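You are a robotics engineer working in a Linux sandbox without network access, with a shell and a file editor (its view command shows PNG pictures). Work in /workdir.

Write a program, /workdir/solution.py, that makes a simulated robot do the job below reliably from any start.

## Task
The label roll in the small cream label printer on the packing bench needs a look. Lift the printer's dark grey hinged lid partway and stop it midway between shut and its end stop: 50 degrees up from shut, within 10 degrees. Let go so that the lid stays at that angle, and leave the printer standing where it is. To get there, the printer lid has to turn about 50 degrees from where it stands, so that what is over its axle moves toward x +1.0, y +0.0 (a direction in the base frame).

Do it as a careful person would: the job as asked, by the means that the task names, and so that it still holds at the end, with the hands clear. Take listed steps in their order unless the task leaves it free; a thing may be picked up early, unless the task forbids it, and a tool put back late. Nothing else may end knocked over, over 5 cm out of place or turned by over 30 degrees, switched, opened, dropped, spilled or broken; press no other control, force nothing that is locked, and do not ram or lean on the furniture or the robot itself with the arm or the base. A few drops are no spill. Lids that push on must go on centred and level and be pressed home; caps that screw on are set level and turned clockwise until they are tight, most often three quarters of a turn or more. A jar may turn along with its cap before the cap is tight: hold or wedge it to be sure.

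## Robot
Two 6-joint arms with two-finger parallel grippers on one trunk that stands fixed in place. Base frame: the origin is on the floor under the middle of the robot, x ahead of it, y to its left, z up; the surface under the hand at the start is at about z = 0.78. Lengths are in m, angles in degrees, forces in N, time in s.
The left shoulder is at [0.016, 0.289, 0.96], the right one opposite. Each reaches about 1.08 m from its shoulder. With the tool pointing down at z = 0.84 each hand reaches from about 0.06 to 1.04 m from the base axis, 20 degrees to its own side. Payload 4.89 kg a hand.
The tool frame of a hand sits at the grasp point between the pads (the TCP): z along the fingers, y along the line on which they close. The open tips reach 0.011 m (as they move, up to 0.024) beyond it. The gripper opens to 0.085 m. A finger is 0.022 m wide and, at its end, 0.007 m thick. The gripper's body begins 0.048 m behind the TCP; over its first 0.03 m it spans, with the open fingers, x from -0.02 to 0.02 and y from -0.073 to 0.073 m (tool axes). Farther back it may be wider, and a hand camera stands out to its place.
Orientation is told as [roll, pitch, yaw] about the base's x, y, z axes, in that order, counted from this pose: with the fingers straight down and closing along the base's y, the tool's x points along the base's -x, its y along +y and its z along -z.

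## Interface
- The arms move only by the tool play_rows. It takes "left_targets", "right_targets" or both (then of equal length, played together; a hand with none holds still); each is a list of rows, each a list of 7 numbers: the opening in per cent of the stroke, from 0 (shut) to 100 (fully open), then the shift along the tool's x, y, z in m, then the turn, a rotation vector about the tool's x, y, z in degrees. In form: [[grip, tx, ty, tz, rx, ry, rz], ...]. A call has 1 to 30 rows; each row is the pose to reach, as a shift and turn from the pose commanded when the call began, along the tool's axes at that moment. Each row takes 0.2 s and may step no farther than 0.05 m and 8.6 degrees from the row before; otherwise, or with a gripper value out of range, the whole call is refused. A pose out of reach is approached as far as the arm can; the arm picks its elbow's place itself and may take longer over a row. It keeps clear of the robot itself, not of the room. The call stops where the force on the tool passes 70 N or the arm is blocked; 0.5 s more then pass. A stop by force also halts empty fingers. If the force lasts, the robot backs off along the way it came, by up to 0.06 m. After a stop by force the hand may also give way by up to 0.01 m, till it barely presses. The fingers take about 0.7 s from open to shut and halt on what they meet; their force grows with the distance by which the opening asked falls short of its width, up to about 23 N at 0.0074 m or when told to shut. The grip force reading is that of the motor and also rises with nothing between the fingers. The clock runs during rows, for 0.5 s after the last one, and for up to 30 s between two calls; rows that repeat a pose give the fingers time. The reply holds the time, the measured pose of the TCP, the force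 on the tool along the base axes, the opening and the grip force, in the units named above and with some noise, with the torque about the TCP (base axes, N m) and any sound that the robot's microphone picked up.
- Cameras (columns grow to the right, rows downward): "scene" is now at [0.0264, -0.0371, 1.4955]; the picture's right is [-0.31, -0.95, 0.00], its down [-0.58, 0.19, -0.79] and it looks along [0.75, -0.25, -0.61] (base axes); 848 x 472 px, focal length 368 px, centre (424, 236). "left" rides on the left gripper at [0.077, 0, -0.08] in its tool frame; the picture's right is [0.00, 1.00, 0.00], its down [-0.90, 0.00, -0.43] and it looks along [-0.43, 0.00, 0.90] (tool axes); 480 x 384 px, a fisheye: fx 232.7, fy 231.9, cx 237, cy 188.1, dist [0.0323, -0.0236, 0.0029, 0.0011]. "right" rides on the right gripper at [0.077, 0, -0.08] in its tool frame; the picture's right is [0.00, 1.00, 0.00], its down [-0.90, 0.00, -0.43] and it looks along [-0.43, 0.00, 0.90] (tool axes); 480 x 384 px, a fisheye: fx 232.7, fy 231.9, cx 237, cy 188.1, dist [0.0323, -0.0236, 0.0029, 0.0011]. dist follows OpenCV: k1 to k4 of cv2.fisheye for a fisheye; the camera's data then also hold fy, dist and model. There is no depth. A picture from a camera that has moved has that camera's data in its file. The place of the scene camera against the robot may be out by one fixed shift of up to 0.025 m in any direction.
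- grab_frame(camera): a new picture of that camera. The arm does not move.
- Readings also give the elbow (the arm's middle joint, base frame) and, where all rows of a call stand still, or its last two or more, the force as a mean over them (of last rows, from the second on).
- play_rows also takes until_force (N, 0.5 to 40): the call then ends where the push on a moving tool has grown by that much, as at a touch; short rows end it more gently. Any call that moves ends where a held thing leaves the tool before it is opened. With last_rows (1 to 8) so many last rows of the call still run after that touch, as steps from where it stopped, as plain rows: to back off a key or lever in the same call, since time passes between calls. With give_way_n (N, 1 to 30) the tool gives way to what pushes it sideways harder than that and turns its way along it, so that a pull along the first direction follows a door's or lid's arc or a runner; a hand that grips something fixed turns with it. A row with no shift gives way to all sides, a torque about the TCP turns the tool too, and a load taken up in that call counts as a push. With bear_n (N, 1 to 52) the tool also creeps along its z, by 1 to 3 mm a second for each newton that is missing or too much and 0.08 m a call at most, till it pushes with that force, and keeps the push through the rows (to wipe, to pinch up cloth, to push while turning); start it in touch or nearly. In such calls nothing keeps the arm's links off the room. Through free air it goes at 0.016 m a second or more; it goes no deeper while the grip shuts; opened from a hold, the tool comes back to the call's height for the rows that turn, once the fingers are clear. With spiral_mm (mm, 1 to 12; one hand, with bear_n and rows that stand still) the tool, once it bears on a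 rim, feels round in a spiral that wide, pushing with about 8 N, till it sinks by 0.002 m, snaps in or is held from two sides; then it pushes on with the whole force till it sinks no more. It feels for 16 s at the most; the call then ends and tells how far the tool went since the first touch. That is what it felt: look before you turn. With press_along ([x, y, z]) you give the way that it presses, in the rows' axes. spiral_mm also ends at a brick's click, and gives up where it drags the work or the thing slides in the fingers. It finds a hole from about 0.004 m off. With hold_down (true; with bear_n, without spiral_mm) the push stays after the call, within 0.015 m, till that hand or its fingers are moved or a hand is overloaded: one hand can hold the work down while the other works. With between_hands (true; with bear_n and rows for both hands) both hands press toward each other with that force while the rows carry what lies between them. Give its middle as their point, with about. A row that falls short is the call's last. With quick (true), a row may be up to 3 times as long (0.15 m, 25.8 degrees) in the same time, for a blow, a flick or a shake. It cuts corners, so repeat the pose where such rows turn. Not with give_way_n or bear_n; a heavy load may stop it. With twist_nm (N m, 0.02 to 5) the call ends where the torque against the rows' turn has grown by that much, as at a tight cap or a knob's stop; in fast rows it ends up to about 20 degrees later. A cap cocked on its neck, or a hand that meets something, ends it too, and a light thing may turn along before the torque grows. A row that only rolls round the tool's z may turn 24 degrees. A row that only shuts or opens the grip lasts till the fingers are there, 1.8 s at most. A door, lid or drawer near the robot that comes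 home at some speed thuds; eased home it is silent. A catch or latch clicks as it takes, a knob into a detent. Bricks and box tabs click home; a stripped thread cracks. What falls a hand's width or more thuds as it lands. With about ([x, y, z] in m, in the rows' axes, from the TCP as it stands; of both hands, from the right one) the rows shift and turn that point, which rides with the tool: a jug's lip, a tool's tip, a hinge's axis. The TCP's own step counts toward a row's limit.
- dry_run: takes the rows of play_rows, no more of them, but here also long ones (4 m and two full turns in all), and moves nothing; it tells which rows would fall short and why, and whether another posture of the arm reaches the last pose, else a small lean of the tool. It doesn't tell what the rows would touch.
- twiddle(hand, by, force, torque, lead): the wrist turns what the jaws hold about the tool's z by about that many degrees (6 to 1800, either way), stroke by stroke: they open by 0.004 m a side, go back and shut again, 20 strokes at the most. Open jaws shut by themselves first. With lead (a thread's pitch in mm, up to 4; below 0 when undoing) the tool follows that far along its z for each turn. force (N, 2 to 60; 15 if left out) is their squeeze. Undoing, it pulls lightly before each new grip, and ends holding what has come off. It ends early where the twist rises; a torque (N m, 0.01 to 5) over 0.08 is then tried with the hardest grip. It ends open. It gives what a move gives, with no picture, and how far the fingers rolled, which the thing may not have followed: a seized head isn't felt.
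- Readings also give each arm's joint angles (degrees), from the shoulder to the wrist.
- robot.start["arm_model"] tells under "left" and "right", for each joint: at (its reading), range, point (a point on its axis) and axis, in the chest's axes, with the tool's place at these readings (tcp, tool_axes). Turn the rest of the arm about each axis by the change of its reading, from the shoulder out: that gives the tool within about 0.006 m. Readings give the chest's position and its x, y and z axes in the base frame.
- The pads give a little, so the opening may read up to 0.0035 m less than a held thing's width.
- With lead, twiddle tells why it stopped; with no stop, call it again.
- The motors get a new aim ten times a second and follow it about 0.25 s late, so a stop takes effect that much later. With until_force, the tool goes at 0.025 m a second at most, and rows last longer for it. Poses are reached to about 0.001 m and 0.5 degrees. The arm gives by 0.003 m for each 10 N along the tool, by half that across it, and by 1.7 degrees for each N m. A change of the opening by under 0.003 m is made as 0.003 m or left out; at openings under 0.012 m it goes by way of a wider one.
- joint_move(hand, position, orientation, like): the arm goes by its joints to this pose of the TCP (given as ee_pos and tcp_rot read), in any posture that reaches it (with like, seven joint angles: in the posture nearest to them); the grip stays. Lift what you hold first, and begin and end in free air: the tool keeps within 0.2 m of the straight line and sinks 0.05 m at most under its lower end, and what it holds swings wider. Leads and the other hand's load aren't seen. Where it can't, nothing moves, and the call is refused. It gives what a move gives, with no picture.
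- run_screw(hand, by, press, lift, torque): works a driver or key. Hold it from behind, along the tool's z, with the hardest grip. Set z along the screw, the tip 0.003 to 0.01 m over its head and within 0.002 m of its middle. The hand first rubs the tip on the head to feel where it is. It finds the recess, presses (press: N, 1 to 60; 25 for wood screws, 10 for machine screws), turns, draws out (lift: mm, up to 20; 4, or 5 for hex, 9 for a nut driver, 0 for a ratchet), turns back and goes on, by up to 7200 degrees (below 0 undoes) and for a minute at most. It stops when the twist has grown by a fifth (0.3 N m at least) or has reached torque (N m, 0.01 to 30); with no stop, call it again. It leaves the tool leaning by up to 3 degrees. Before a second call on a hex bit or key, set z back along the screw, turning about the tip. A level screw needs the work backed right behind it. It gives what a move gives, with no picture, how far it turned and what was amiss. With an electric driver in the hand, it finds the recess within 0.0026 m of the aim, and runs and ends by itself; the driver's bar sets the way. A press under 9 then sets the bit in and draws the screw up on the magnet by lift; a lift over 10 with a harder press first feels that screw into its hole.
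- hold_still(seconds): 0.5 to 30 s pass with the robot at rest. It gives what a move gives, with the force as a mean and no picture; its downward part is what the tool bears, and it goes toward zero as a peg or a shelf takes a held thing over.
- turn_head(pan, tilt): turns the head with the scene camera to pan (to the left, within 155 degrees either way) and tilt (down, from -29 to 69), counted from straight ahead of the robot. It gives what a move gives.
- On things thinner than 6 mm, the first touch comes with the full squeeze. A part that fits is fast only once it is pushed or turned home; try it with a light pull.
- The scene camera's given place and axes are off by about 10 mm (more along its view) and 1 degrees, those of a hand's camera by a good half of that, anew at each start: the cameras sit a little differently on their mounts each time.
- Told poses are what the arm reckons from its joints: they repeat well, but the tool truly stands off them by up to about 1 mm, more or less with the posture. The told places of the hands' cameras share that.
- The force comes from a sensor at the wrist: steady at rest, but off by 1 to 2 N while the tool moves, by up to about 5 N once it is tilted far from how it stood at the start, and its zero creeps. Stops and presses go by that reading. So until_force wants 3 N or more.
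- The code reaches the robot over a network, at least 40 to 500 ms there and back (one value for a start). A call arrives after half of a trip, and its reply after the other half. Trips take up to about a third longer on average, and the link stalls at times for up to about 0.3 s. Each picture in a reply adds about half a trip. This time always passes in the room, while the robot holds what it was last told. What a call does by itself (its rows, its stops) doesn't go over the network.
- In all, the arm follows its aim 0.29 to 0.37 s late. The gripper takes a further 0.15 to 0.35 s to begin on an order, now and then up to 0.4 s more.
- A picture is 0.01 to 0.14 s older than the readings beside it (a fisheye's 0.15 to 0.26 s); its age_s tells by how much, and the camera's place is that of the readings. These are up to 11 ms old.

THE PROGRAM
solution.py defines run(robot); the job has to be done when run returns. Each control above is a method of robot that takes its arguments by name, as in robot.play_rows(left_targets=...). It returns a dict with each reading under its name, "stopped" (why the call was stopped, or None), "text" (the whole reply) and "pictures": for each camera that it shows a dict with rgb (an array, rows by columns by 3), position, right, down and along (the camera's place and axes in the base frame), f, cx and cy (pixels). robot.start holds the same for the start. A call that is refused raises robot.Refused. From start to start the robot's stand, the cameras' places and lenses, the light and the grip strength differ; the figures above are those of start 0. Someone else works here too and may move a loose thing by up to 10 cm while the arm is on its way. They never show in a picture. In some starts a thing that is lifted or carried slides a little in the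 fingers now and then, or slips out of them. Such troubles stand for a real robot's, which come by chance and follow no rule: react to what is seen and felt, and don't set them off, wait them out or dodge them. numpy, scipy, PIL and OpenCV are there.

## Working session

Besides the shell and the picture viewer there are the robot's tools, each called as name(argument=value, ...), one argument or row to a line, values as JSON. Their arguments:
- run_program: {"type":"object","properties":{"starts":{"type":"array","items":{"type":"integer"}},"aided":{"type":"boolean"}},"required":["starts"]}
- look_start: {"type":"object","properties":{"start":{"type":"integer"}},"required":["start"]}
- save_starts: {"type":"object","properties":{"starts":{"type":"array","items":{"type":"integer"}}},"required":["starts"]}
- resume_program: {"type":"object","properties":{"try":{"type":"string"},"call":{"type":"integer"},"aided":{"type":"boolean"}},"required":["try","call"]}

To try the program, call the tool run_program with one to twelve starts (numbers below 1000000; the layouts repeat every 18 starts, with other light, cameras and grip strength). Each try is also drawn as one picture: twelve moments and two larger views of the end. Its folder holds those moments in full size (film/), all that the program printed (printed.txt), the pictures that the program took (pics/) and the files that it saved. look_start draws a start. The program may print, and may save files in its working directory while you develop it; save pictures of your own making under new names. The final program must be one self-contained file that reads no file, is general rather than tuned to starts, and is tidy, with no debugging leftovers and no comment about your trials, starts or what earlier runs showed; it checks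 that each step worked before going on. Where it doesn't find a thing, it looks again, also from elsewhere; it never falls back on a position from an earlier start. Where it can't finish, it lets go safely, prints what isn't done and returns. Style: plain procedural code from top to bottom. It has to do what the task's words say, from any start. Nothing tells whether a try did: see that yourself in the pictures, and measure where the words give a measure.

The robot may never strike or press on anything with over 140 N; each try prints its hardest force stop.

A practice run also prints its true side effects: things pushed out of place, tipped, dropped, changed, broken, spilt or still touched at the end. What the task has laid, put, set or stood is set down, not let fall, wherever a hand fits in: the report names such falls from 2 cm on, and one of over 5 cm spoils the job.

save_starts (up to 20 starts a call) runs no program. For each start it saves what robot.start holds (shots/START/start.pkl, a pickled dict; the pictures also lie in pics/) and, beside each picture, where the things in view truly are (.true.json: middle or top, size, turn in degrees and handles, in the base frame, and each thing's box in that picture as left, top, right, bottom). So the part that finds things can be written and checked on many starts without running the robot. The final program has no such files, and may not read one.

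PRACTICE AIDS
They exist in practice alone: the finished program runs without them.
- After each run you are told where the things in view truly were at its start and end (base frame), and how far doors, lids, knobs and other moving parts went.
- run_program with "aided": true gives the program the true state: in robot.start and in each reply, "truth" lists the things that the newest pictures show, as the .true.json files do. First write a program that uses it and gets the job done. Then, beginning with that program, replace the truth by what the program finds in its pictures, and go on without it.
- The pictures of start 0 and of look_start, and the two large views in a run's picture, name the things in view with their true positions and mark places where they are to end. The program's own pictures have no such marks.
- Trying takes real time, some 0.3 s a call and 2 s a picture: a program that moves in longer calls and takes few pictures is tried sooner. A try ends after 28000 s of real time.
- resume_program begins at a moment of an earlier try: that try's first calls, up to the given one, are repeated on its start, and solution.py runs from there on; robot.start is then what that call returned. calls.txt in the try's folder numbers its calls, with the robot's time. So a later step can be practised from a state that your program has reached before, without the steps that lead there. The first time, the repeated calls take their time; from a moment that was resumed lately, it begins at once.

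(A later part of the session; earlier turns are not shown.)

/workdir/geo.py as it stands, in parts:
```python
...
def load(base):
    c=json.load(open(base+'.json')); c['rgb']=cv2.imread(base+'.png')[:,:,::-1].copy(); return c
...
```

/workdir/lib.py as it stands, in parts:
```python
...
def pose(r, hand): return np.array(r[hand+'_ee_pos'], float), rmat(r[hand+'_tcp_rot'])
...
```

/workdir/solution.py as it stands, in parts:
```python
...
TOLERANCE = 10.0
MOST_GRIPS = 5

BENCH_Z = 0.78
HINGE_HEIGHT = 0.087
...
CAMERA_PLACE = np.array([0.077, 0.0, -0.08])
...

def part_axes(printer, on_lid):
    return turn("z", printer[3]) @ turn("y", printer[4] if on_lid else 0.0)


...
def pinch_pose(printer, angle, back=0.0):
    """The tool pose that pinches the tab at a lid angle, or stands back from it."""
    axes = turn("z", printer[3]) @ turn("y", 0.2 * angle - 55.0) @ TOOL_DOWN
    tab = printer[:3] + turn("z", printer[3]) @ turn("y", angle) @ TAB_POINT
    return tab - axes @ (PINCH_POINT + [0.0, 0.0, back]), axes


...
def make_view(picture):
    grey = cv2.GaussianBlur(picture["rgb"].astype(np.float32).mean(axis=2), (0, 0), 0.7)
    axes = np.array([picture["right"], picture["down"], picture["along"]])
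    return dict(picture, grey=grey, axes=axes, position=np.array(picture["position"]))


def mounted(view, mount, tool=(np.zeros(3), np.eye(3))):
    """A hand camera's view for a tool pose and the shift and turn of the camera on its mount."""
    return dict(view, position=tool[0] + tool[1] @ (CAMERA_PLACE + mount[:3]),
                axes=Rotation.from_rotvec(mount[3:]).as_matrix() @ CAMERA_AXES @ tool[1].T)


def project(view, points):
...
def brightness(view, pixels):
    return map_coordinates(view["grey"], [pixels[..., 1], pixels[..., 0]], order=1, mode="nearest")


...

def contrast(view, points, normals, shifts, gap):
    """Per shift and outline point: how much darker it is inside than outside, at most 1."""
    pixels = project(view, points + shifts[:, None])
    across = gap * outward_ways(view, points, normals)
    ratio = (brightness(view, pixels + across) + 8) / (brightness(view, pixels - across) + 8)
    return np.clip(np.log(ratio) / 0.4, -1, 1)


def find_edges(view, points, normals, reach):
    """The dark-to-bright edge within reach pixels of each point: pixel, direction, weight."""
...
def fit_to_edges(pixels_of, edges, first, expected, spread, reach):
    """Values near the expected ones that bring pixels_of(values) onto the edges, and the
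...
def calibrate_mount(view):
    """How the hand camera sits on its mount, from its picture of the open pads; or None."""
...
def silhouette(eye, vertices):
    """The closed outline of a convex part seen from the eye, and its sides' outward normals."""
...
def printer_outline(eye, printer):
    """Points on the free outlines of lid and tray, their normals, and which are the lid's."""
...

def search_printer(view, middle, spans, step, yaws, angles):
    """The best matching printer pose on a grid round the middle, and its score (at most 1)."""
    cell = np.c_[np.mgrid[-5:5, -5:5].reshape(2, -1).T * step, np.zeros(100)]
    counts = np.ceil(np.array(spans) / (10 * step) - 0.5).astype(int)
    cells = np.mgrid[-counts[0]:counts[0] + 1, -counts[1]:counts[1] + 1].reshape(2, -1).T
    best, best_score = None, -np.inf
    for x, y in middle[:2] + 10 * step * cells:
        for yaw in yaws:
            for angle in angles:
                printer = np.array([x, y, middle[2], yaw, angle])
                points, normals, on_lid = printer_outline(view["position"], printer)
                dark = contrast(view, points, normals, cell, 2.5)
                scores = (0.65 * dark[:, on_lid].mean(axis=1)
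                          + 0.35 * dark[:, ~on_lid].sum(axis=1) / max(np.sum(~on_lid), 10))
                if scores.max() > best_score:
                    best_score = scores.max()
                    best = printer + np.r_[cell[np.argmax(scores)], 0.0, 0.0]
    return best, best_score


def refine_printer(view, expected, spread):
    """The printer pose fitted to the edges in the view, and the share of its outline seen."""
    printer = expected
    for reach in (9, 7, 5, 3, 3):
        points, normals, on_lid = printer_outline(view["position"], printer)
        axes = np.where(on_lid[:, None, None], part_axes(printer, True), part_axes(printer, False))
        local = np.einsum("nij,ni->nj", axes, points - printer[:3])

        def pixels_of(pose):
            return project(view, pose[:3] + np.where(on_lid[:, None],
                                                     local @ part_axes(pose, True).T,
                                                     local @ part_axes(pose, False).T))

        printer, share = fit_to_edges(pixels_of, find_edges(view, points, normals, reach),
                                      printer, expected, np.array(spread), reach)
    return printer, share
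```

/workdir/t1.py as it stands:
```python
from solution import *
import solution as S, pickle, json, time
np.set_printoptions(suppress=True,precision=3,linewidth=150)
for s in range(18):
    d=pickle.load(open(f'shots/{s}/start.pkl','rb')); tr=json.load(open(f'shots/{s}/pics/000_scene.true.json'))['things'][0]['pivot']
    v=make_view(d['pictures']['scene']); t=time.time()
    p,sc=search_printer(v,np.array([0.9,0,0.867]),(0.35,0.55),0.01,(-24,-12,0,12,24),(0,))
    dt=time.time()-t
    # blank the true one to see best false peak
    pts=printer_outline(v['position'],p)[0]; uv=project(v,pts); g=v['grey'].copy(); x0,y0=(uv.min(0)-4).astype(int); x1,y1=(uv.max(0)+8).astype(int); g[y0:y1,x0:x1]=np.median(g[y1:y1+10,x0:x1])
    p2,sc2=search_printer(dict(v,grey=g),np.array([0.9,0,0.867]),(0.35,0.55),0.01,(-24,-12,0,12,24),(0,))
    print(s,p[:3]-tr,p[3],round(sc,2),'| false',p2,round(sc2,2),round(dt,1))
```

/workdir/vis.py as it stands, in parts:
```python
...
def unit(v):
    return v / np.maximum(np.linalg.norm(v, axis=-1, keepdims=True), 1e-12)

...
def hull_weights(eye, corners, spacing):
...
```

```bash
cd /workdir; python3 - <<'EOF'
s=open('solution.py').read()
old=s[s.index("def search_printer"):s.index("def refine_printer")]
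new='''def printer_scores(view, printer, shifts):
    """For each shift of the printer, how well it explains the picture (at most 1): its
    outlines are dark inside, and all of the lid is darker than the cream front."""
    points, normals, on_lid = printer_outline(view["position"], printer)
    dark = contrast(view, points, normals, shifts, 2.0)
    lid_outline = dark[:, on_lid].mean(axis=1)
    tray_outline = dark[:, ~on_lid].sum(axis=1) / max(np.sum(~on_lid), 10)
    lid_points = 0.6 * points[on_lid][::8] + 0.4 * points[on_lid].mean(axis=0)
    front_points = printer[:3] + CREAM_FRONT @ part_axes(printer, False).T
    lid = brightness(view, project(view, lid_points + shifts[:, None])).max(axis=1)
    front = brightness(view, project(view, front_points + shifts[:, None])).mean(axis=1)
    shades = np.clip(np.log((front + 8) / (lid + 8)) / 0.3, -1, 1)
    return 0.5 * lid_outline + 0.25 * tray_outline + 0.25 * shades


def search_printer(view, middle, spans, step, yaws, angles):
    """The best matching printer pose on a grid round the middle, and its score."""
    shifts = np.c_[np.mgrid[-5:5, -5:5].reshape(2, -1).T * step, np.zeros(100)]
    counts = np.ceil(np.array(spans) / (10 * step) - 0.5).astype(int)
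    cells = np.mgrid[-counts[0]:counts[0] + 1, -counts[1]:counts[1] + 1].reshape(2, -1).T
    best, best_score = None, -np.inf
    for x, y in middle[:2] + 10 * step * cells:
        for yaw in yaws:
            for angle in angles:
                printer = np.array([x, y, middle[2], yaw, angle])
                scores = printer_scores(view, printer, shifts)
                if scores.max() > best_score:
                    best_score = scores.max()
                    best = printer + np.r_[shifts[np.argmax(scores)], 0.0, 0.0]
    return best, best_score


'''
s=s.replace(old,new)
s=s.replace('''

def part_axes''','''CREAM_FRONT = np.array([[-0.187, y, -0.015] for y in (-0.05, -0.035, 0.035, 0.05)])


def part_axes''',1)
open('solution.py','w').write(s)
EOF
sed -i 's/(0.35,0.55),0.01,/(0.35,0.55),0.007,/' t1.py; python3 t1.py
cat > t2.py <<'EOF'
from solution import *
import solution as S, pickle, json, time
np.set_printoptions(suppress=True,precision=1,linewidth=170)
D,M=pickle.load(open('calib.pkl','rb'))
sc=np.array([1000,1000,1000,1,1])
for s in range(1,13):
    E={e['tag']:e for e in pickle.load(open(f'runs/005_start{s}/data.pkl','rb'))}
    tr=lambda e:np.r_[e['truth']['pivot'],-np.degrees(e['truth']['axis'][0]),e['truth']['now']]
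    ms=[calibrate_mount(make_view(E[k]['pic'])) for k in ('far','look','check')]
    print(s,E['far']['hand'],[None if m is None else np.r_[m[:3]*1000,np.degrees(m[3:])] for m in ms])
    m=ms[1]
    out=[]
    for k,span,yaws,angs in [('far',.14,range(-32,33,8),[0]),('check',.02,[0],range(0,101,4))]:
        v=mounted(make_view(E[k]['pic']),m,E[k]['pose']); t=time.time()
        p,c=search_printer(v,tr(E[k])+[.013,-.011,0,0,0],(span,span),0.004,yaws,angs)
        q,sh=refine_printer(v,p,[.01,.01,.005,5,5])
        print('   ',k,(p-tr(E[k]))*sc,round(c,2),(q-tr(E[k]))*sc,round(sh,2),round(time.time()-t,1))
        if k=='far':
            v=mounted(make_view(E['pre']['pic']),m,E['pre']['pose'])
            q,sh=refine_printer(v,q,[.003,.003,.003,.5,.3]); T=tr(E['pre'])
            print('    pre',(q-T)*sc,round(sh,2),'tab',1000*(pinch_pose(q,q[4])[0]-pinch_pose(T,T[4])[0]))
EOF
python3 t2.py
```

```text
0 [-0.038 -0.021  0.   ] 0.0 0.7 | false [  1.173  -0.434   0.867 -12.      0.   ] 0.42 1.6
1 [ 0.025 -0.015  0.   ] 0.0 0.76 | false [  1.271  -0.581   0.867 -12.      0.   ] 0.61 1.6
2 [0.026 0.02  0.   ] 0.0 0.7 | false [  1.229  -0.539   0.867 -24.      0.   ] 0.61 1.6
3 [0.025 0.    0.   ] 0.0 0.67 | false [ 1.243  0.315  0.867 12.     0.   ] 0.59 1.6
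4 [ 0.025 -0.008  0.   ] 0.0 0.73 | false [  1.229  -0.567   0.867 -24.      0.   ] 0.58 1.6
5 [0.012 0.006 0.   ] 0.0 0.7 | false [ 1.159  0.21   0.867 12.     0.   ] 0.59 1.7
6 [-0.024  0.007  0.   ] 0.0 0.77 | false [1.229 0.532 0.867 0.    0.   ] 0.53 1.7
7 [-0.059  0.02   0.   ] 0.0 0.68 | false [1.187 0.539 0.867 0.    0.   ] 0.53 1.6
8 [-0.002  0.013  0.   ] 0.0 0.67 | false [1.194 0.56  0.867 0.    0.   ] 0.52 1.6
9 [ 0.046 -0.035  0.   ] 0.0 0.77 | false [ 1.278  0.189  0.867 12.     0.   ] 0.49 1.6
10 [-0.031 -0.001  0.   ] 0.0 0.65 | false [  1.271  -0.581   0.867 -24.      0.   ] 0.53 1.6
11 [-0.037  0.006  0.   ] 0.0 0.72 | false [ 1.117 -0.385  0.867  0.     0.   ] 0.44 1.6
12 [ 0.004 -0.007  0.   ] 0.0 0.75 | false [  1.215  -0.595   0.867 -24.      0.   ] 0.56 1.6
13 [-0.003  0.006  0.   ] 0.0 0.76 | false [  1.194  -0.511   0.867 -24.      0.   ] 0.5 1.6
14 [ 0.04  -0.036  0.   ] 0.0 0.77 | false [  1.25   -0.462   0.867 -12.      0.   ] 0.4 1.7
15 [0.004 0.02  0.   ] 0.0 0.8 | false [  1.166  -0.504   0.867 -24.      0.   ] 0.6 1.6
16 [ 0.019 -0.008  0.   ] 0.0 0.66 | false [ 1.18  -0.392  0.867  0.     0.   ] 0.49 1.7
17 [0.026 0.02  0.   ] 0.0 0.77 | false [ 1.229 -0.441  0.867  0.     0.   ] 0.63 1.7
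1 right [array([-0.2, -2.7, -2.3, -0.1, -0.3, -0.3]), array([-0.2, -2.7, -2.3, -0.1, -0.3, -0.3]), array([-0.2, -2.6, -2.2, -0.1, -0.3, -0.4])]
    far [ 1. -3.  0.  0.  0.] 0.71 [ 1.8 -4.3 -1.1 -0.6  0.1] 0.94 1.5
    pre [ 0.5 -3.  -0.  -0.8 -0. ] 0.99 tab [ 0.5 -0.1 -0.2]
    check [ 9.  -3.   0.   0.  -8.4] 0.53 [-0.7 -3.3  1.3 -0.6 -7. ] 0.65 0.1
2 left [array([-0.6,  3.2, -1.1, -0.1,  0.3,  0.5]), array([-0.6,  3.2, -1.1, -0.1,  0.3,  0.5]), array([-0.6,  3. , -1.2, -0.1,  0.2,  0.6])]
    far [-3.  1.  0.  0.  0.] 0.62 [ 1.8  0.1 -4.  -0.2  0.6] 0.93 1.5
    pre [ 1.8 -0.3 -1.  -0.1 -0. ] 0.95 tab [ 1.8  0.  -1. ]
    check [17.   1.   0.   0.  -7.1] 0.54 [ 1.5 -1.5 -2.4 -0.3 -4.8] 0.48 0.1
3 left [array([ 1.7, -1.6,  0.9, -0. , -0. ,  0.1]), array([ 1.7, -1.6,  1. , -0. , -0. ,  0.1]), array([ 1.7, -1.6,  0.8, -0. , -0. ,  0. ])]
    far [-7. -3.  0.  0.  0.] 0.57 [-0.4 -1.7 -6.7 -0.2  1. ] 0.9 1.5
    pre [ 0.5 -0.8 -3.2 -0.   0.3] 0.89 tab [ 0.6 -0.7 -2.2]
    check [ 5.   1.   0.   0.  -2.5] 0.66 [-0.9 -1.  -6.  -0.3  0.9] 0.84 0.1
4 right [array([-0.7,  4.8, 12.5, -0.1, -0.1, -0.1]), array([-0.8,  4.9, 12.4, -0.2, -0.1, -0.2]), array([-0.8,  4.8, 12.5, -0.2, -0.2, -0.2])]
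    far [-3. -3.  0.  0.  0.] 0.57 [ 2.8 -3.3 -2.2 -0.3 -0. ] 0.9 1.5
    pre [ 1.5 -2.3 -0.6 -0.3 -0.1] 0.99 tab [ 1.4 -1.1 -1. ]
    check [ 9.   1.   0.   0.6 -2.1] 0.8 [ 3.2 -1.  -1.3  0.  -0.3] 0.88 0.1
5 left [array([ 2.2, -2.7, -1.7, -0.2,  0.2,  0.1]), array([ 2.2, -2.7, -1.6, -0.1,  0.2,  0.1]), array([ 2.2, -2.8, -1.7, -0.1,  0.1,  0.1])]
    far [1. 1. 0. 0. 0.] 0.68 [ 2.3  1.1 -2.   0.4  0.2] 0.92 1.5
    pre [ 1.2  1.3 -0.8  0.5 -0.1] 0.99 tab [ 1.2 -0.4 -1.2]
    check [ 5.   1.   0.   0.  -2.3] 0.8 [ 3.   2.  -2.6  0.2  0.4] 0.88 0.1
6 right [array([-2.5,  6.1,  1.4, -0.2, -0. ,  0. ]), array([-2.7,  6.3,  1.5, -0.1,  0. ,  0. ]), array([-2.8,  6.3,  1.7, -0.2,  0. ,  0. ])]
    far [1. 1. 0. 0. 0.] 0.77 [ 1.3 -0.6 -1.1 -0.1  0.2] 0.95 1.5
    pre [ 1.4 -1.  -0.7 -0.  -0. ] 0.98 tab [ 1.4 -1.  -0.8]
    check [ 5.   1.   0.   0.6 -1.1] 0.82 [ 1.7 -1.3 -2.2  0.1  1.2] 0.9 0.1
7 right [array([-4.7, -0.4, -8.5,  0. , -0. , -0.3]), array([-4.7, -0.5, -8.4,  0. , -0. , -0.3]), array([-4.9, -0.4, -8.3, -0. ,  0. , -0.3])]
    far [1. 1. 0. 0. 0.] 0.72 [ 1.8 -0.5 -0.9  0.   0.1] 0.94 1.5
    pre [ 1.6  0.1 -0.2  0.   0. ] 0.91 tab [ 1.7  0.  -0.1]
    check [ 9.   1.   0.   0.  -2.8] 0.72 [ 2.5 -0.1 -0.2  0.1 -0.2] 0.77 0.1
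8 right [array([ 3.1, -0.4,  4.3, -0.2, -0. ,  0. ]), array([ 3.1, -0.3,  4.1, -0.2, -0. , -0. ]), array([ 3. , -0.4,  4.3, -0.2, -0.1,  0. ])]
    far [ 9. -3.  0.  0.  0.] 0.65 [ 2.3 -2.1  0.3 -0.2  0.1] 0.93 1.5
    pre [ 1.2 -0.9  1.  -0.2 -0.1] 0.93 tab [ 1.2 -0.4  0.6]
    check [ 5.   1.   0.   0.  -0.2] 0.57 [ -4.9   2.1 -10.    1.    3.7] 0.81 0.1
9 left [array([-1.2,  2. , -1.2, -0.2, -0.2, -0.3]), array([-1.3,  2.1, -1.2, -0.2, -0.1, -0.2]), array([-1.4,  2.1, -1.1, -0.2, -0.1, -0.3])]
    far [ 1. -3.  0.  0.  0.] 0.67 [ 1.8 -1.3 -0.4  0.   0.1] 0.94 1.5
    pre [ 0.8 -1.2  0.1 -0.1 -0. ] 1.0 tab [ 0.8 -0.7  0. ]
    check [ 5.   1.   0.   0.  -2.3] 0.81 [ 2.2 -0.9 -2.  -0.4  0.2] 0.9 0.1
10 right [array([-3.1,  3.9, -0.3,  0.1, -0.3, -0.4]), array([-3.2,  3.9, -0.2,  0.2, -0.3, -0.3]), array([-3.3,  3.9, -0.2,  0.1, -0.3, -0.4])]
    far [-3.  1.  0.  0.  0.] 0.67 [ 1.7 -1.1 -5.3 -0.5  0.5] 0.93 1.7
    pre [ 0.6 -1.8 -1.1 -0.4 -0.1] 0.99 tab [ 0.6 -0.4 -1.6]
    check [ 1.   1.   0.   0.  -1.4] 0.77 [-2.2 -1.8 -5.8 -0.5  2. ] 0.89 0.1
11 right [array([  1.8,  -3.1, -16.2,  -0.2,  -0. ,   0. ]), array([  1.6,  -3. , -15.6,  -0.1,  -0.1,  -0. ]), array([  1.5,  -3. , -15.5,  -0.1,  -0.1,   0. ])]
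    far [ 1. -3.  0.  0.  0.] 0.73 [ 3.  -2.5 -2.2 -0.4  0.4] 0.94 1.5
    pre [ 3.  -2.7 -0.  -0.4  0.1] 0.98 tab [ 3.  -1.1  0.3]
    check [ 5.   1.   0.   0.6 -0.4] 0.59 [ 1.2 -2.7 -2.5 -0.2  0.5] 0.72 0.1
12 right [array([ 1.1, -1.9, -5.6, -0.1,  0.1,  0. ]), array([ 1.1, -2. , -5.7, -0.2,  0.1,  0. ]), array([ 1.1, -1.7, -5.5, -0. ,  0.1, -0.1])]
    far [5. 1. 0. 0. 0.] 0.71 [ 1.5  0.6 -0.4  0.1  0.2] 0.93 1.5
    pre [-0.   1.5  1.   0.3 -0. ] 0.99 tab [-0.   0.5  0.8]
    check [ 1.   1.   0.  -0.6  0.3] 0.69 [ 1.4  0.3 -2.7 -0.5  0.6] 0.91 0.1
```

```bash
cd /workdir; python3 - <<'EOF'
s=open('solution.py').read()
s=s[:s.index("def search_printer")]
s=s.replace("def printer_scores(view, printer, shifts):","def printer_scores(view, printer, shifts, gap):").replace("contrast(view, points, normals, shifts, 2.0)","contrast(view, points, normals, shifts, gap)")
s+='''def refine_printer(view, expected, spread, reaches):
    """The printer pose fitted to the edges in the view, and the share of its outline seen."""
    printer = expected
    for reach in reaches:
        points, normals, on_lid = printer_outline(view["position"], printer)
        axes = np.where(on_lid[:, None, None], part_axes(printer, True), part_axes(printer, False))
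        local = np.einsum("nij,ni->nj", axes, points - printer[:3])

        def pixels_of(pose):
            return project(view, pose[:3] + np.where(on_lid[:, None],
                                                     local @ part_axes(pose, True).T,
                                                     local @ part_axes(pose, False).T))

        printer, share = fit_to_edges(pixels_of, find_edges(view, points, normals, reach),
                                      printer, expected, np.array(spread), reach)
    return printer, share


def find_printer(view, middle, spans, yaws, angles):
    """The printer's pose, sought on a grid round the middle and then fitted; or None."""
    distance = np.linalg.norm(middle[:3] - view["position"])
    step, gap = (0.007, 2.0) if distance > 0.7 else (0.004, 3.0)
    shifts = np.c_[np.mgrid[-5:5, -5:5].reshape(2, -1).T * step, np.zeros(100)]
    counts = np.ceil(np.array(spans) / (10 * step) - 0.5).astype(int)
    cells = np.mgrid[-counts[0]:counts[0] + 1, -counts[1]:counts[1] + 1].reshape(2, -1).T
    candidates = []
    for x, y in middle[:2] + 10 * step * cells:
        for yaw in yaws:
            for angle in angles:
                printer = np.array([x, y, middle[2], yaw, angle])
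                scores = printer_scores(view, printer, shifts, gap)
                candidates.append((scores.max(), printer + [*shifts[np.argmax(scores)], 0, 0]))
    candidates.sort(key=lambda candidate: -candidate[0])
    best, best_match = None, LEAST_MATCH
    for _, printer in candidates[:12]:
        printer, share = refine_printer(view, printer, [0.01, 0.01, 0.004, 5.0, 3.0],
                                        gap * np.array([2.5, 2.0, 1.5, 1.0, 1.0]))
        match = (share + printer_scores(view, printer, np.zeros((1, 3)), gap)[0]) / 2
        if match > best_match:
            best, best_match = printer, match
    global DBG; DBG = best_match
    return best
'''
s=s.replace("MOST_GRIPS = 5\n","MOST_GRIPS = 5\nLEAST_MATCH = 0.0\n")
open('solution.py','w').write(s)
EOF
cat > t1.py <<'EOF'
from solution import *
import solution as S, pickle, json, time
np.set_printoptions(suppress=True,precision=3,linewidth=150)
for s in range(18):
    d=pickle.load(open(f'shots/{s}/start.pkl','rb')); tr=json.load(open(f'shots/{s}/pics/000_scene.true.json'))['things'][0]['pivot']
    v=make_view(d['pictures']['scene']); t=time.time()
    p=find_printer(v,np.array([0.95,0,0.867]),(0.25,0.4),range(-36,37,12),(0,)); sc=S.DBG
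    dt=time.time()-t
    pts=printer_outline(v['position'],p)[0]; uv=project(v,pts); g=v['grey'].copy(); x0,y0=(uv.min(0)-4).astype(int); x1,y1=(uv.max(0)+8).astype(int); g[y0:y1,x0:x1]=np.median(g[y1:y1+10,x0:x1])
    p2=find_printer(dict(v,grey=g),np.array([0.95,0,0.867]),(0.25,0.4),range(-36,37,12),(0,)); sc2=S.DBG
    print(s,p[:3]-tr,p[3:],round(sc,2),'| false',p2,round(sc2,2),round(dt,1))
EOF
cat > t2.py <<'EOF'
from solution import *
import solution as S, pickle, json, time
np.set_printoptions(suppress=True,precision=1,linewidth=170)
sc=np.array([1000,1000,1000,1,1])
for s in range(1,13):
    E={e['tag']:e for e in pickle.load(open(f'runs/005_start{s}/data.pkl','rb'))}
    tr=lambda e:np.r_[e['truth']['pivot'],-np.degrees(e['truth']['axis'][0]),e['truth']['now']]
    m=calibrate_mount(make_view(E['look']['pic'])); o=''
    mid=tr(E['far'])+[.013,-.011,0,0,0]
    for k,span,yaws,angs in [('far',.14,range(-32,33,8),[0]),('check',.02,[0],range(0,101,2))]:
        v=mounted(make_view(E[k]['pic']),m,E[k]['pose']); t=time.time()
        q=find_printer(v,mid,(span,span),yaws,angs); mid=q
        o+=f' {k} {(q-tr(E[k]))*sc} {S.DBG:.2f} {time.time()-t:.1f}s'
        find_printer(v,q+[0,0.3,0,0,0],(.14,.14),yaws,[0]); o+=f' false {S.DBG:.2f}'
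    print(s,o,tr(E[k])[4])
EOF
python3 t1.py > o1 & python3 t2.py; wait; cat o1
```

```text
1  far [ 1.8 -4.6 -1.1 -0.7  0.1] 0.82 2.0s false 0.31 check [-18.9  -0.7   8.1   0.4  -3.7] 0.62 0.7s false 0.23 8.4
2  far [ 1.7  0.6 -4.   0.1  0.6] 0.81 2.1s false 0.12 check [ 1.7 -0.6 -3.4 -0.   0.2] 0.73 0.5s false 0.27 35.1
3  far [-0.4 -1.9 -6.6 -0.3  1. ] 0.79 1.8s false 0.16 check [-0.8 -1.  -6.2 -0.4  1. ] 0.74 0.8s false 0.22 50.5
4  far [ 2.9 -3.4 -2.2 -0.4 -0. ] 0.75 2.1s false 0.21 check [ 3.  -1.1 -1.2  0.  -0.3] 0.78 0.8s false 0.26 50.1
5  far [ 2.1  1.  -1.9  0.4  0.2] 0.82 2.0s false 0.16 check [ 3.2  2.  -2.7  0.2  0.4] 0.83 0.7s false 0.29 50.3
6  far [ 1.4 -0.7 -1.1 -0.1  0.2] 0.87 2.0s false 0.07 check [ 1.5 -1.3 -2.3  0.1  1.4] 0.80 0.4s false 0.25 65.1
7  far [ 1.6 -0.1 -0.8  0.2  0.1] 0.82 1.9s false 0.29 check [ 2.6 -0.1 -0.2  0.1 -0.2] 0.76 0.7s false 0.24 50.8
8  far [ 2.3 -1.9  0.4 -0.1  0.1] 0.77 2.0s false 0.37 check [-5.1  2.  -9.8  0.9  3.7] 0.76 0.6s false 0.28 20.2
9  far [ 1.8 -1.1 -0.4  0.1  0.1] 0.81 2.0s false 0.14 check [ 2.2 -0.9 -2.  -0.4  0.2] 0.82 0.6s false 0.31 50.3
10  far [ 1.6 -1.4 -5.1 -0.6  0.4] 0.84 2.3s false 0.10 check [ 13.8  -1.8 -15.8  -0.9  -5.1] 0.87 0.6s false 0.29 65.4
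11  far [ 3.  -2.8 -2.2 -0.5  0.4] 0.85 2.0s false 0.17 check [ 2.  -2.5 -2.6 -0.2  0.4] 0.64 0.6s false 0.26 20.4
12  far [ 1.4  0.8 -0.4  0.2  0.2] 0.79 2.0s false 0.33 check [ 1.5  0.4 -2.7 -0.5  0.6] 0.77 0.7s false 0.23 35.7
0 [-0.035 -0.019 -0.003] [-0.302  2.33 ] 0.81 | false [  1.166  -0.432   0.866 -10.919  -0.229] 0.39 2.4
1 [ 0.015 -0.013  0.001] [ 0.637 -0.607] 0.85 | false [ 1.238  0.301  0.867 10.09  -0.756] 0.54 2.0
2 [ 0.02   0.023 -0.   ] [-0.098  0.006] 0.79 | false [  1.232  -0.329   0.865 -12.07    0.289] 0.52 2.1
3 [ 0.03  -0.002  0.004] [-1.004 -0.602] 0.75 | false [1.238 0.308 0.867 9.759 0.87 ] 0.53 2.2
4 [ 0.021 -0.006 -0.002] [0.459 0.211] 0.82 | false [ 1.231 -0.407  0.867 -9.356  0.77 ] 0.35 2.1
5 [ 0.007  0.006 -0.002] [0.995 1.55 ] 0.8 | false [ 1.161  0.2    0.867  5.482 -1.003] 0.51 2.3
6 [-0.027  0.011 -0.005] [0.374 1.904] 0.84 | false [ 1.174 -0.301  0.867  5.722  0.906] 0.38 2.0
7 [-0.071  0.026 -0.003] [2.489 4.18 ] 0.71 | false [  1.203  -0.462   0.871 -10.245  -2.532] 0.46 2.3
8 [ 0.004  0.012 -0.005] [-1.445  1.4  ] 0.79 | false [ 1.163  0.449  0.866 34.226 -0.247] 0.36 2.3
9 [ 0.041 -0.035  0.004] [-1.558 -2.103] 0.87 | false [ 1.244 -0.457  0.867 -0.727 -0.113] 0.34 2.2
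10 [-0.046  0.001 -0.006] [-0.019  3.436] 0.62 | false [  1.162  -0.45    0.867 -22.834   1.423] 0.42 2.3
11 [-0.041  0.003 -0.004] [-1.558  2.788] 0.74 | false [ 1.12  -0.384  0.869  4.901 -1.476] 0.42 2.2
12 [ 0.003 -0.006 -0.002] [-0.204  0.068] 0.84 | false [ 1.198 -0.44   0.868 21.896  3.411] 0.36 2.1
13 [-0.004  0.006 -0.004] [0.617 0.458] 0.83 | false [ 1.187 -0.383  0.867 -0.974  1.595] 0.44 2.6
14 [ 0.041 -0.036  0.005] [-0.868 -1.535] 0.82 | false [ 1.191 -0.441  0.868 -4.099  2.325] 0.35 2.3
15 [ 0.002  0.021 -0.002] [-0.25   0.226] 0.87 | false [ 1.172 -0.46   0.869  0.949  4.619] 0.47 2.1
16 [ 0.024 -0.009  0.002] [-1.059  0.003] 0.77 | false [ 1.19  -0.4    0.867  0.344 -2.305] 0.44 2.0
17 [0.017 0.022 0.002] [ 0.304 -0.2  ] 0.86 | false [ 1.218 -0.401  0.868 12.077  4.598] 0.48 2.2
```

```bash
cd /workdir; cat > t3.py <<'EOF'
from solution import *
import solution as S, pickle
ims=[]
for s in (1,8,10):
    E={e['tag']:e for e in pickle.load(open(f'runs/005_start{s}/data.pkl','rb'))}
    tr=lambda e:np.r_[e['truth']['pivot'],-np.degrees(e['truth']['axis'][0]),e['truth']['now']]
    m=calibrate_mount(make_view(E['look']['pic']))
    for k in ('check','back'):
        v=mounted(make_view(E[k]['pic']),m,E[k]['pose'])
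        q=find_printer(v,tr(E[k]),(.02,.02),[0],range(0,101,2)) if k=='check' else refine_printer(v,tr(E[k]),[.003,.003,.001,.5,3],(9,7,5,3,3))[0]
        print(s,k,((q-tr(E[k]))*[1000,1000,1000,1,1]).round(1))
        f=3.2 if k=='check' else 2.4
        im=cv2.resize(v['rgb'][:,:,::-1],None,fx=f,fy=f,interpolation=cv2.INTER_CUBIC)
        for p,c in ((tr(E[k]),(0,255,0)),(q,(0,0,255))):
            for u in project(v,printer_outline(v['position'],p)[0]): cv2.circle(im,tuple(int(x) for x in (u+.5)*f),1,c,-1)
        x=int(237*f); ims.append(im[40:800,x-280:x+280])
cv2.imwrite('m.png',np.vstack([np.hstack(ims[0::2]),np.hstack(ims[1::2])]))
EOF
python3 t3.py
```

```text
1 check [-21.9  -0.2   8.8   0.6  -3. ]
1 back [ 0.8 -2.2  0.3 -0.5 -0. ]
8 check [-5.1  2.1 -9.8  1.   3.7]
8 back [ 1.1 -0.5  0.1 -0.1  0. ]
10 check [-1.5 -1.8 -5.5 -0.5  1.6]
10 back [-1.9 -1.2 -2.3 -0.3  0.7]
```

View /workdir/m.png

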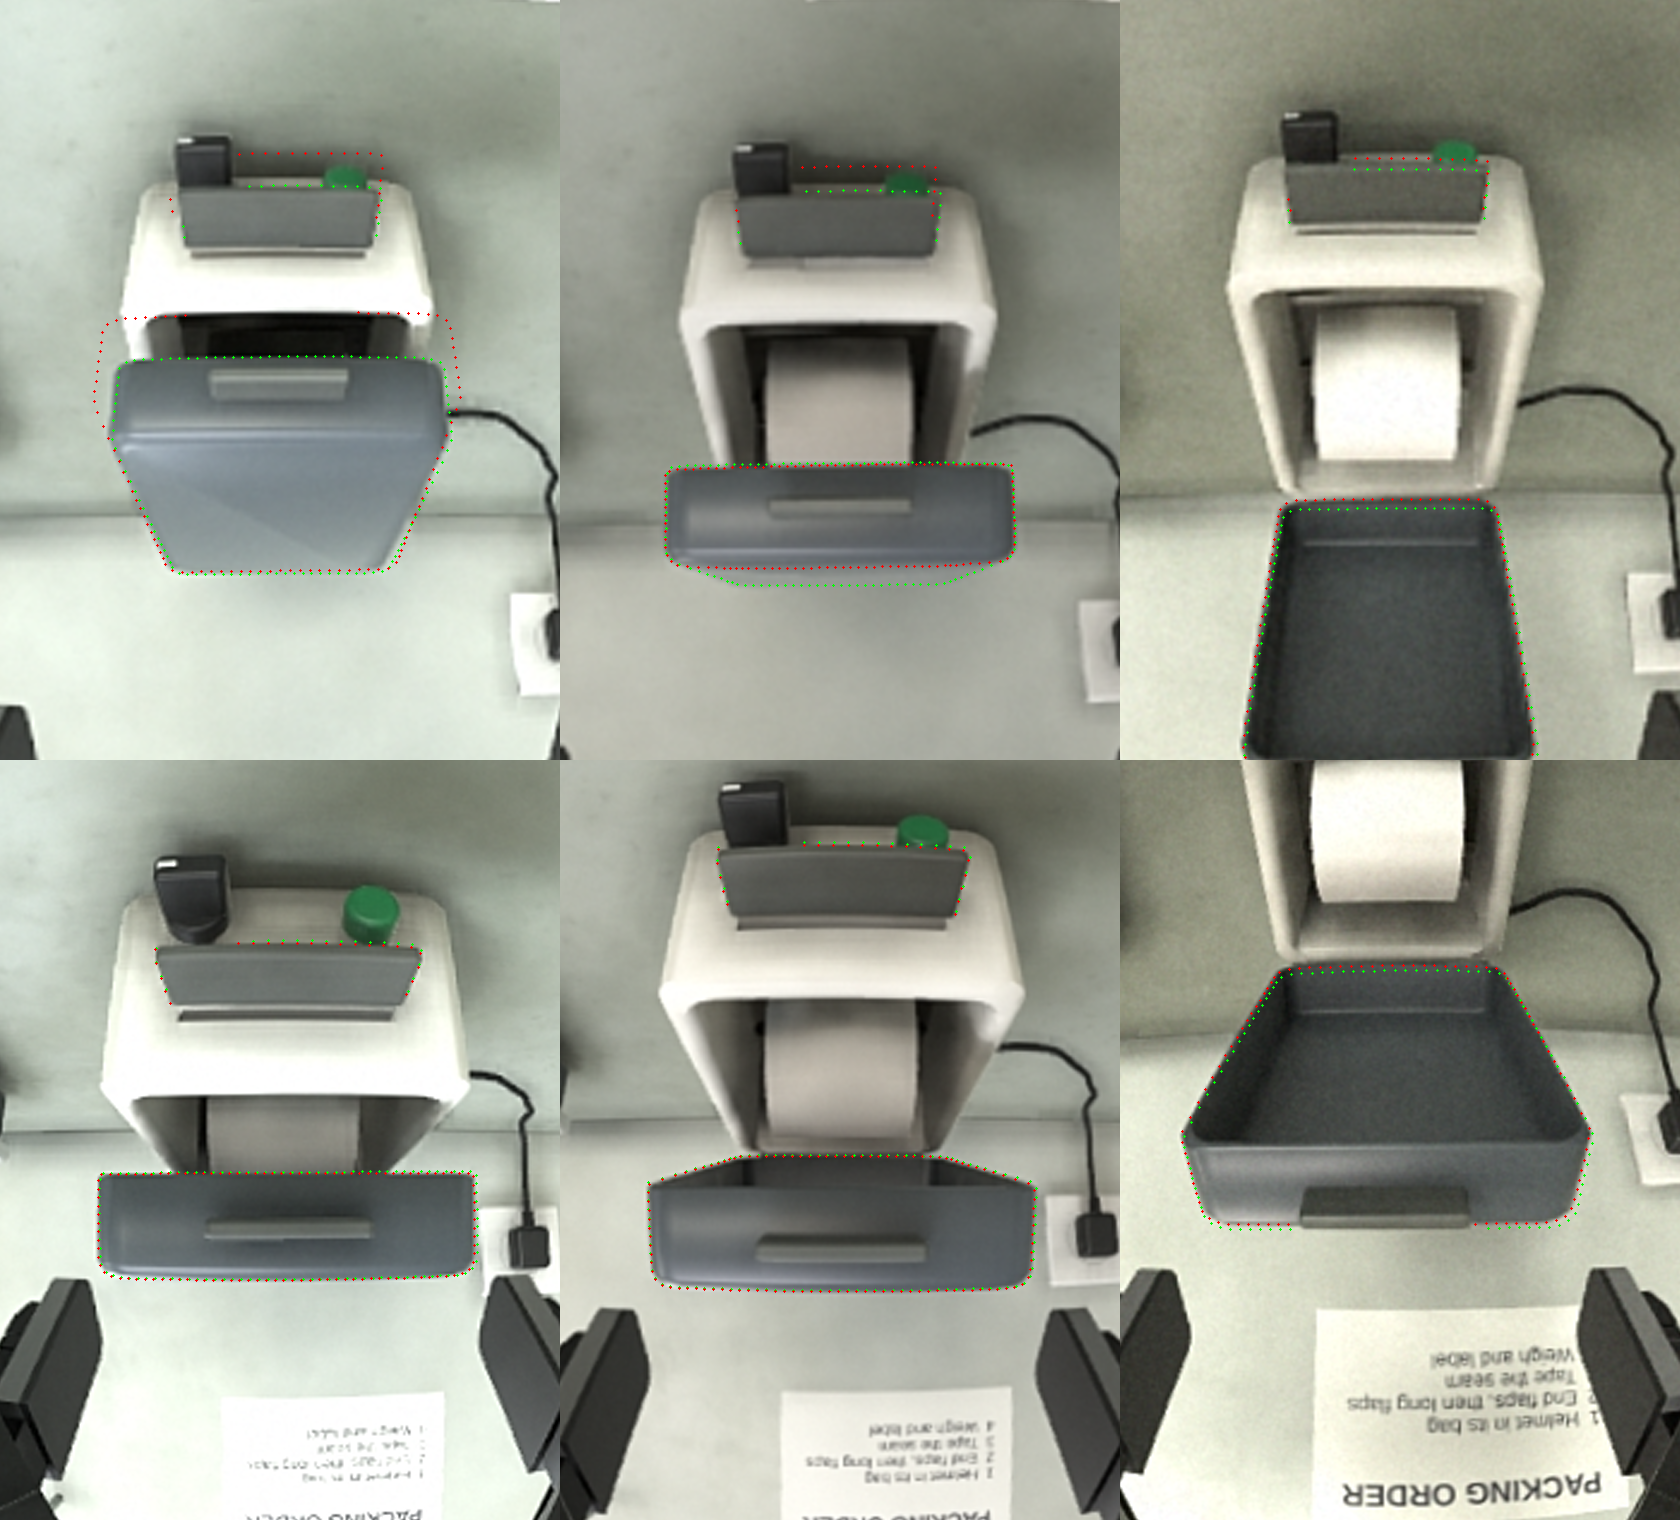

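```bash
cd /workdir; cat > calib2.py <<'EOF'
from solution import *
import solution as S, pickle,glob,sys
spec=dict(lx0=-.186,lx1=0,lw=.065,lz0=-.0005,lz1=.0345,rc=.01,rt=.006,yx=-.218,yb=-.188,yw=.04,yz0=-.0368,yz1=-.032,
 kx=-.22,ky0=-.043,ky1=-.021,kz0=-.073,kz1=-.063,cx0=-.18,cx1=-.006,cw=.057,cr=.006,cz=-.002,fx0=-.0116,fx1=.0082,fy0=.043,fy1=.0515,fz=.0101,fz1=.0101)
names=list(spec); D0=np.array(list(spec.values()))
def rbox(back, front, sides, bottom, top, corner=0.0, edge=0.0):
    arc = np.radians([0, 30, 60, 90])
    levels = [(bottom, corner)]+[(top - edge * (1 - np.sin(a)), corner - edge * (1 - np.cos(a))) for a in arc]
    return np.array([[x + sx * radius * np.cos(a), y + sy * radius * np.sin(a), z] for z, radius in levels for sx, x in ((-1, front + corner), (1, back - corner)) for sy, y in ((-1, sides[0] + corner), (1, sides[1] - corner)) for a in arc])
def parts(D):
    d=dict(zip(names,D))
    return [rbox(d['lx1'],d['lx0'],(-d['lw'],d['lw']),d['lz0'],d['lz1'],d['rc'],d['rt']), rbox(-.186,-.201,(-.025,.025),.0135,.018),
      rbox(d['yb'],d['yx'],(-d['yw'],d['yw']),d['yz0'],d['yz1']), rbox(-.188,d['kx'],(d['ky0'],d['ky1']),d['kz0'],d['kz1']), rbox(d['cx1'],d['cx0'],(-d['cw'],d['cw']),d['cz'],d['cz'],d['cr'])]
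def fingers(D):
    d=dict(zip(names,D)); P=[];T=[];O=[]
    for s in (-1,1):
        for a,b,n,k in [((d['fx0'],d['fy0'],-.024),(d['fx0'],d['fy0'],.007),(-1,-1,0),14),((-.007,d['fy0'],d['fz']),(.006,d['fy0'],d['fz']),(0,-1,1),8),((d['fx1'],.044,d['fz1']),(d['fx1'],.048,d['fz1']),(1,0,1),6),((d['fx1'],d['fy1'],.005),(d['fx1'],d['fy1'],.009),(1,1,0),3)]:
            P.append(np.linspace(a,b,k)*[1,s,1]);T.append(np.tile(np.subtract(b,a)*[1,s,1],(k,1)));O.append(np.tile(np.multiply(n,[1,s,1]),(k,1)))
    P,T,O=map(np.vstack,(P,T,O)); n=unit(np.cross(T,P-CAMERA_PLACE)); return P,n*np.sign(np.sum(n*O,1))[:,None]
from vis import hull_weights
def place(P,i,pose): return pose[:3]+P@part_axes(pose,i<2).T
obs=[]; M=[]
for s,f in enumerate(sorted(sum((glob.glob(a) for a in sys.argv[1:]),[]))):
    E=pickle.load(open(f,'rb')); M.append(calibrate_mount(make_view(E[0]['pic'])))
    for e in E:
        t=e['truth']; obs.append(dict(s=s,tag=e['tag'],view=make_view(e['pic']),pose=np.r_[t['pivot'],-np.degrees(t['axis'][0]),t['now']],tool=e['pose']))
M=np.array(M); ns=len(M)
def gather(o,D,m,reach):
    v=mounted(o['view'],m,o['tool']); ps=parts(D)[:5 if o['pose'][4]>3 else 4]; out=[]; eye=v['position']
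    sil=[silhouette(eye,place(P,i,o['pose']))[1] for i,P in enumerate(ps)]
    for i,P in enumerate(ps):
        a,b,sh,pts,n=hull_weights(eye,place(P,i,o['pose']),0.012)
        e,w,wt=find_edges(v,pts,n,reach)
        for j in range(len(ps)):
            if j!=i: wt=wt*(((pts-eye)@sil[j].T).max(1)>.002)
        out.append((a,b,sh,e,w,wt*(i!=1)))
    return out,find_edges(mounted(o['view'],m),*fingers(D),reach)
def resid(o,g,pf,m):
    v=mounted(o['view'],m,o['tool']); r=[]; ps,F=pf
    for i,(a,b,sh,e,w,wt) in enumerate(g[0]):
        P=ps[i][a]+sh[:,None]*(ps[i][b]-ps[i][a]); r.append(np.sum((project(v,place(P,i,o['pose']))-e)*w,1)*wt)
    e,w,wt=g[1]; r.append(np.sum((project(mounted(o['view'],m),F)-e)*w,1)*wt)
    return np.concatenate(r)
D=D0.copy(); nd=len(D); N=nd+6*ns; pf=lambda D:(parts(D),fingers(D)[0])
for it,reach in enumerate([6,5,4,4,3,3,3,2]):
    G=[gather(o,D,M[o['s']],reach) for o in obs]
    for inner in range(3):
        H=np.zeros((N,N)); b=np.zeros(N); tot=[]
        ps=pf(D); pss=[pf(D+np.eye(nd)[k]*1e-5) for k in range(nd)]
        for o,g in zip(obs,G):
            m=M[o['s']]; r=resid(o,g,ps,m); J=np.zeros((len(r),N))
            if it>=1:
                for k in range(nd): J[:,k]=(resid(o,g,pss[k],m)-r)/1e-5
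            for k in range(6): J[:,nd+6*o['s']+k]=(resid(o,g,ps,m+np.eye(6)[k]*1e-5)-r)/1e-5
            w=1/(1+(r/(reach/4))**2); H+=J.T@(J*w[:,None]); b+=J.T@(w*r); tot.append(r[r!=0])
        pr=np.r_[np.full(nd,1/.001**2),np.tile([1/.005**2]*3+[1/.009**2]*3,ns)]
        d=-np.linalg.solve(H+np.diag(pr),b+pr*np.r_[D-D0,M.ravel()]); D=D+d[:nd]; M=M+d[nd:].reshape(ns,6)
    print(it,np.median(np.abs(np.concatenate(tot))),end='; ')
np.set_printoptions(suppress=True,precision=2)
print(dict(zip(names,D.round(4).tolist()))); print(np.c_[M[:,:3]*1000,np.degrees(M[:,3:])].mean(0),np.c_[M[:,:3]*1000,np.degrees(M[:,3:])].std(0))
EOF
python3 calib2.py 'runs/005_start*/data.pkl'
```

```text
0 0.45933764281449085; 1 0.31092967951603145; 2 0.30324758854614126; 3 0.2985148285618836; 4 0.2814437758027693; 5 0.28327842912079376; 6 0.2810452415448748; 7 0.26245781791958334; {'lx0': -0.1853, 'lx1': -0.0002, 'lw': 0.0645, 'lz0': -0.0004, 'lz1': 0.0342, 'rc': 0.0093, 'rt': 0.006, 'yx': -0.2176, 'yb': -0.1888, 'yw': 0.0397, 'yz0': -0.0365, 'yz1': -0.0314, 'kx': -0.2197, 'ky0': -0.0435, 'ky1': -0.0214, 'kz0': -0.0727, 'kz1': -0.0629, 'cx0': -0.1778, 'cx1': -0.0121, 'cw': 0.0545, 'cr': 0.0059, 'cz': -0.0032, 'fx0': -0.0117, 'fx1': 0.0094, 'fy0': 0.0432, 'fy1': 0.0503, 'fz': 0.0106, 'fz1': 0.0084}
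[ 0.12  0.18 -1.15  0.13 -0.26 -0.05] [2.25 3.19 6.49 0.49 0.41 0.25]
```

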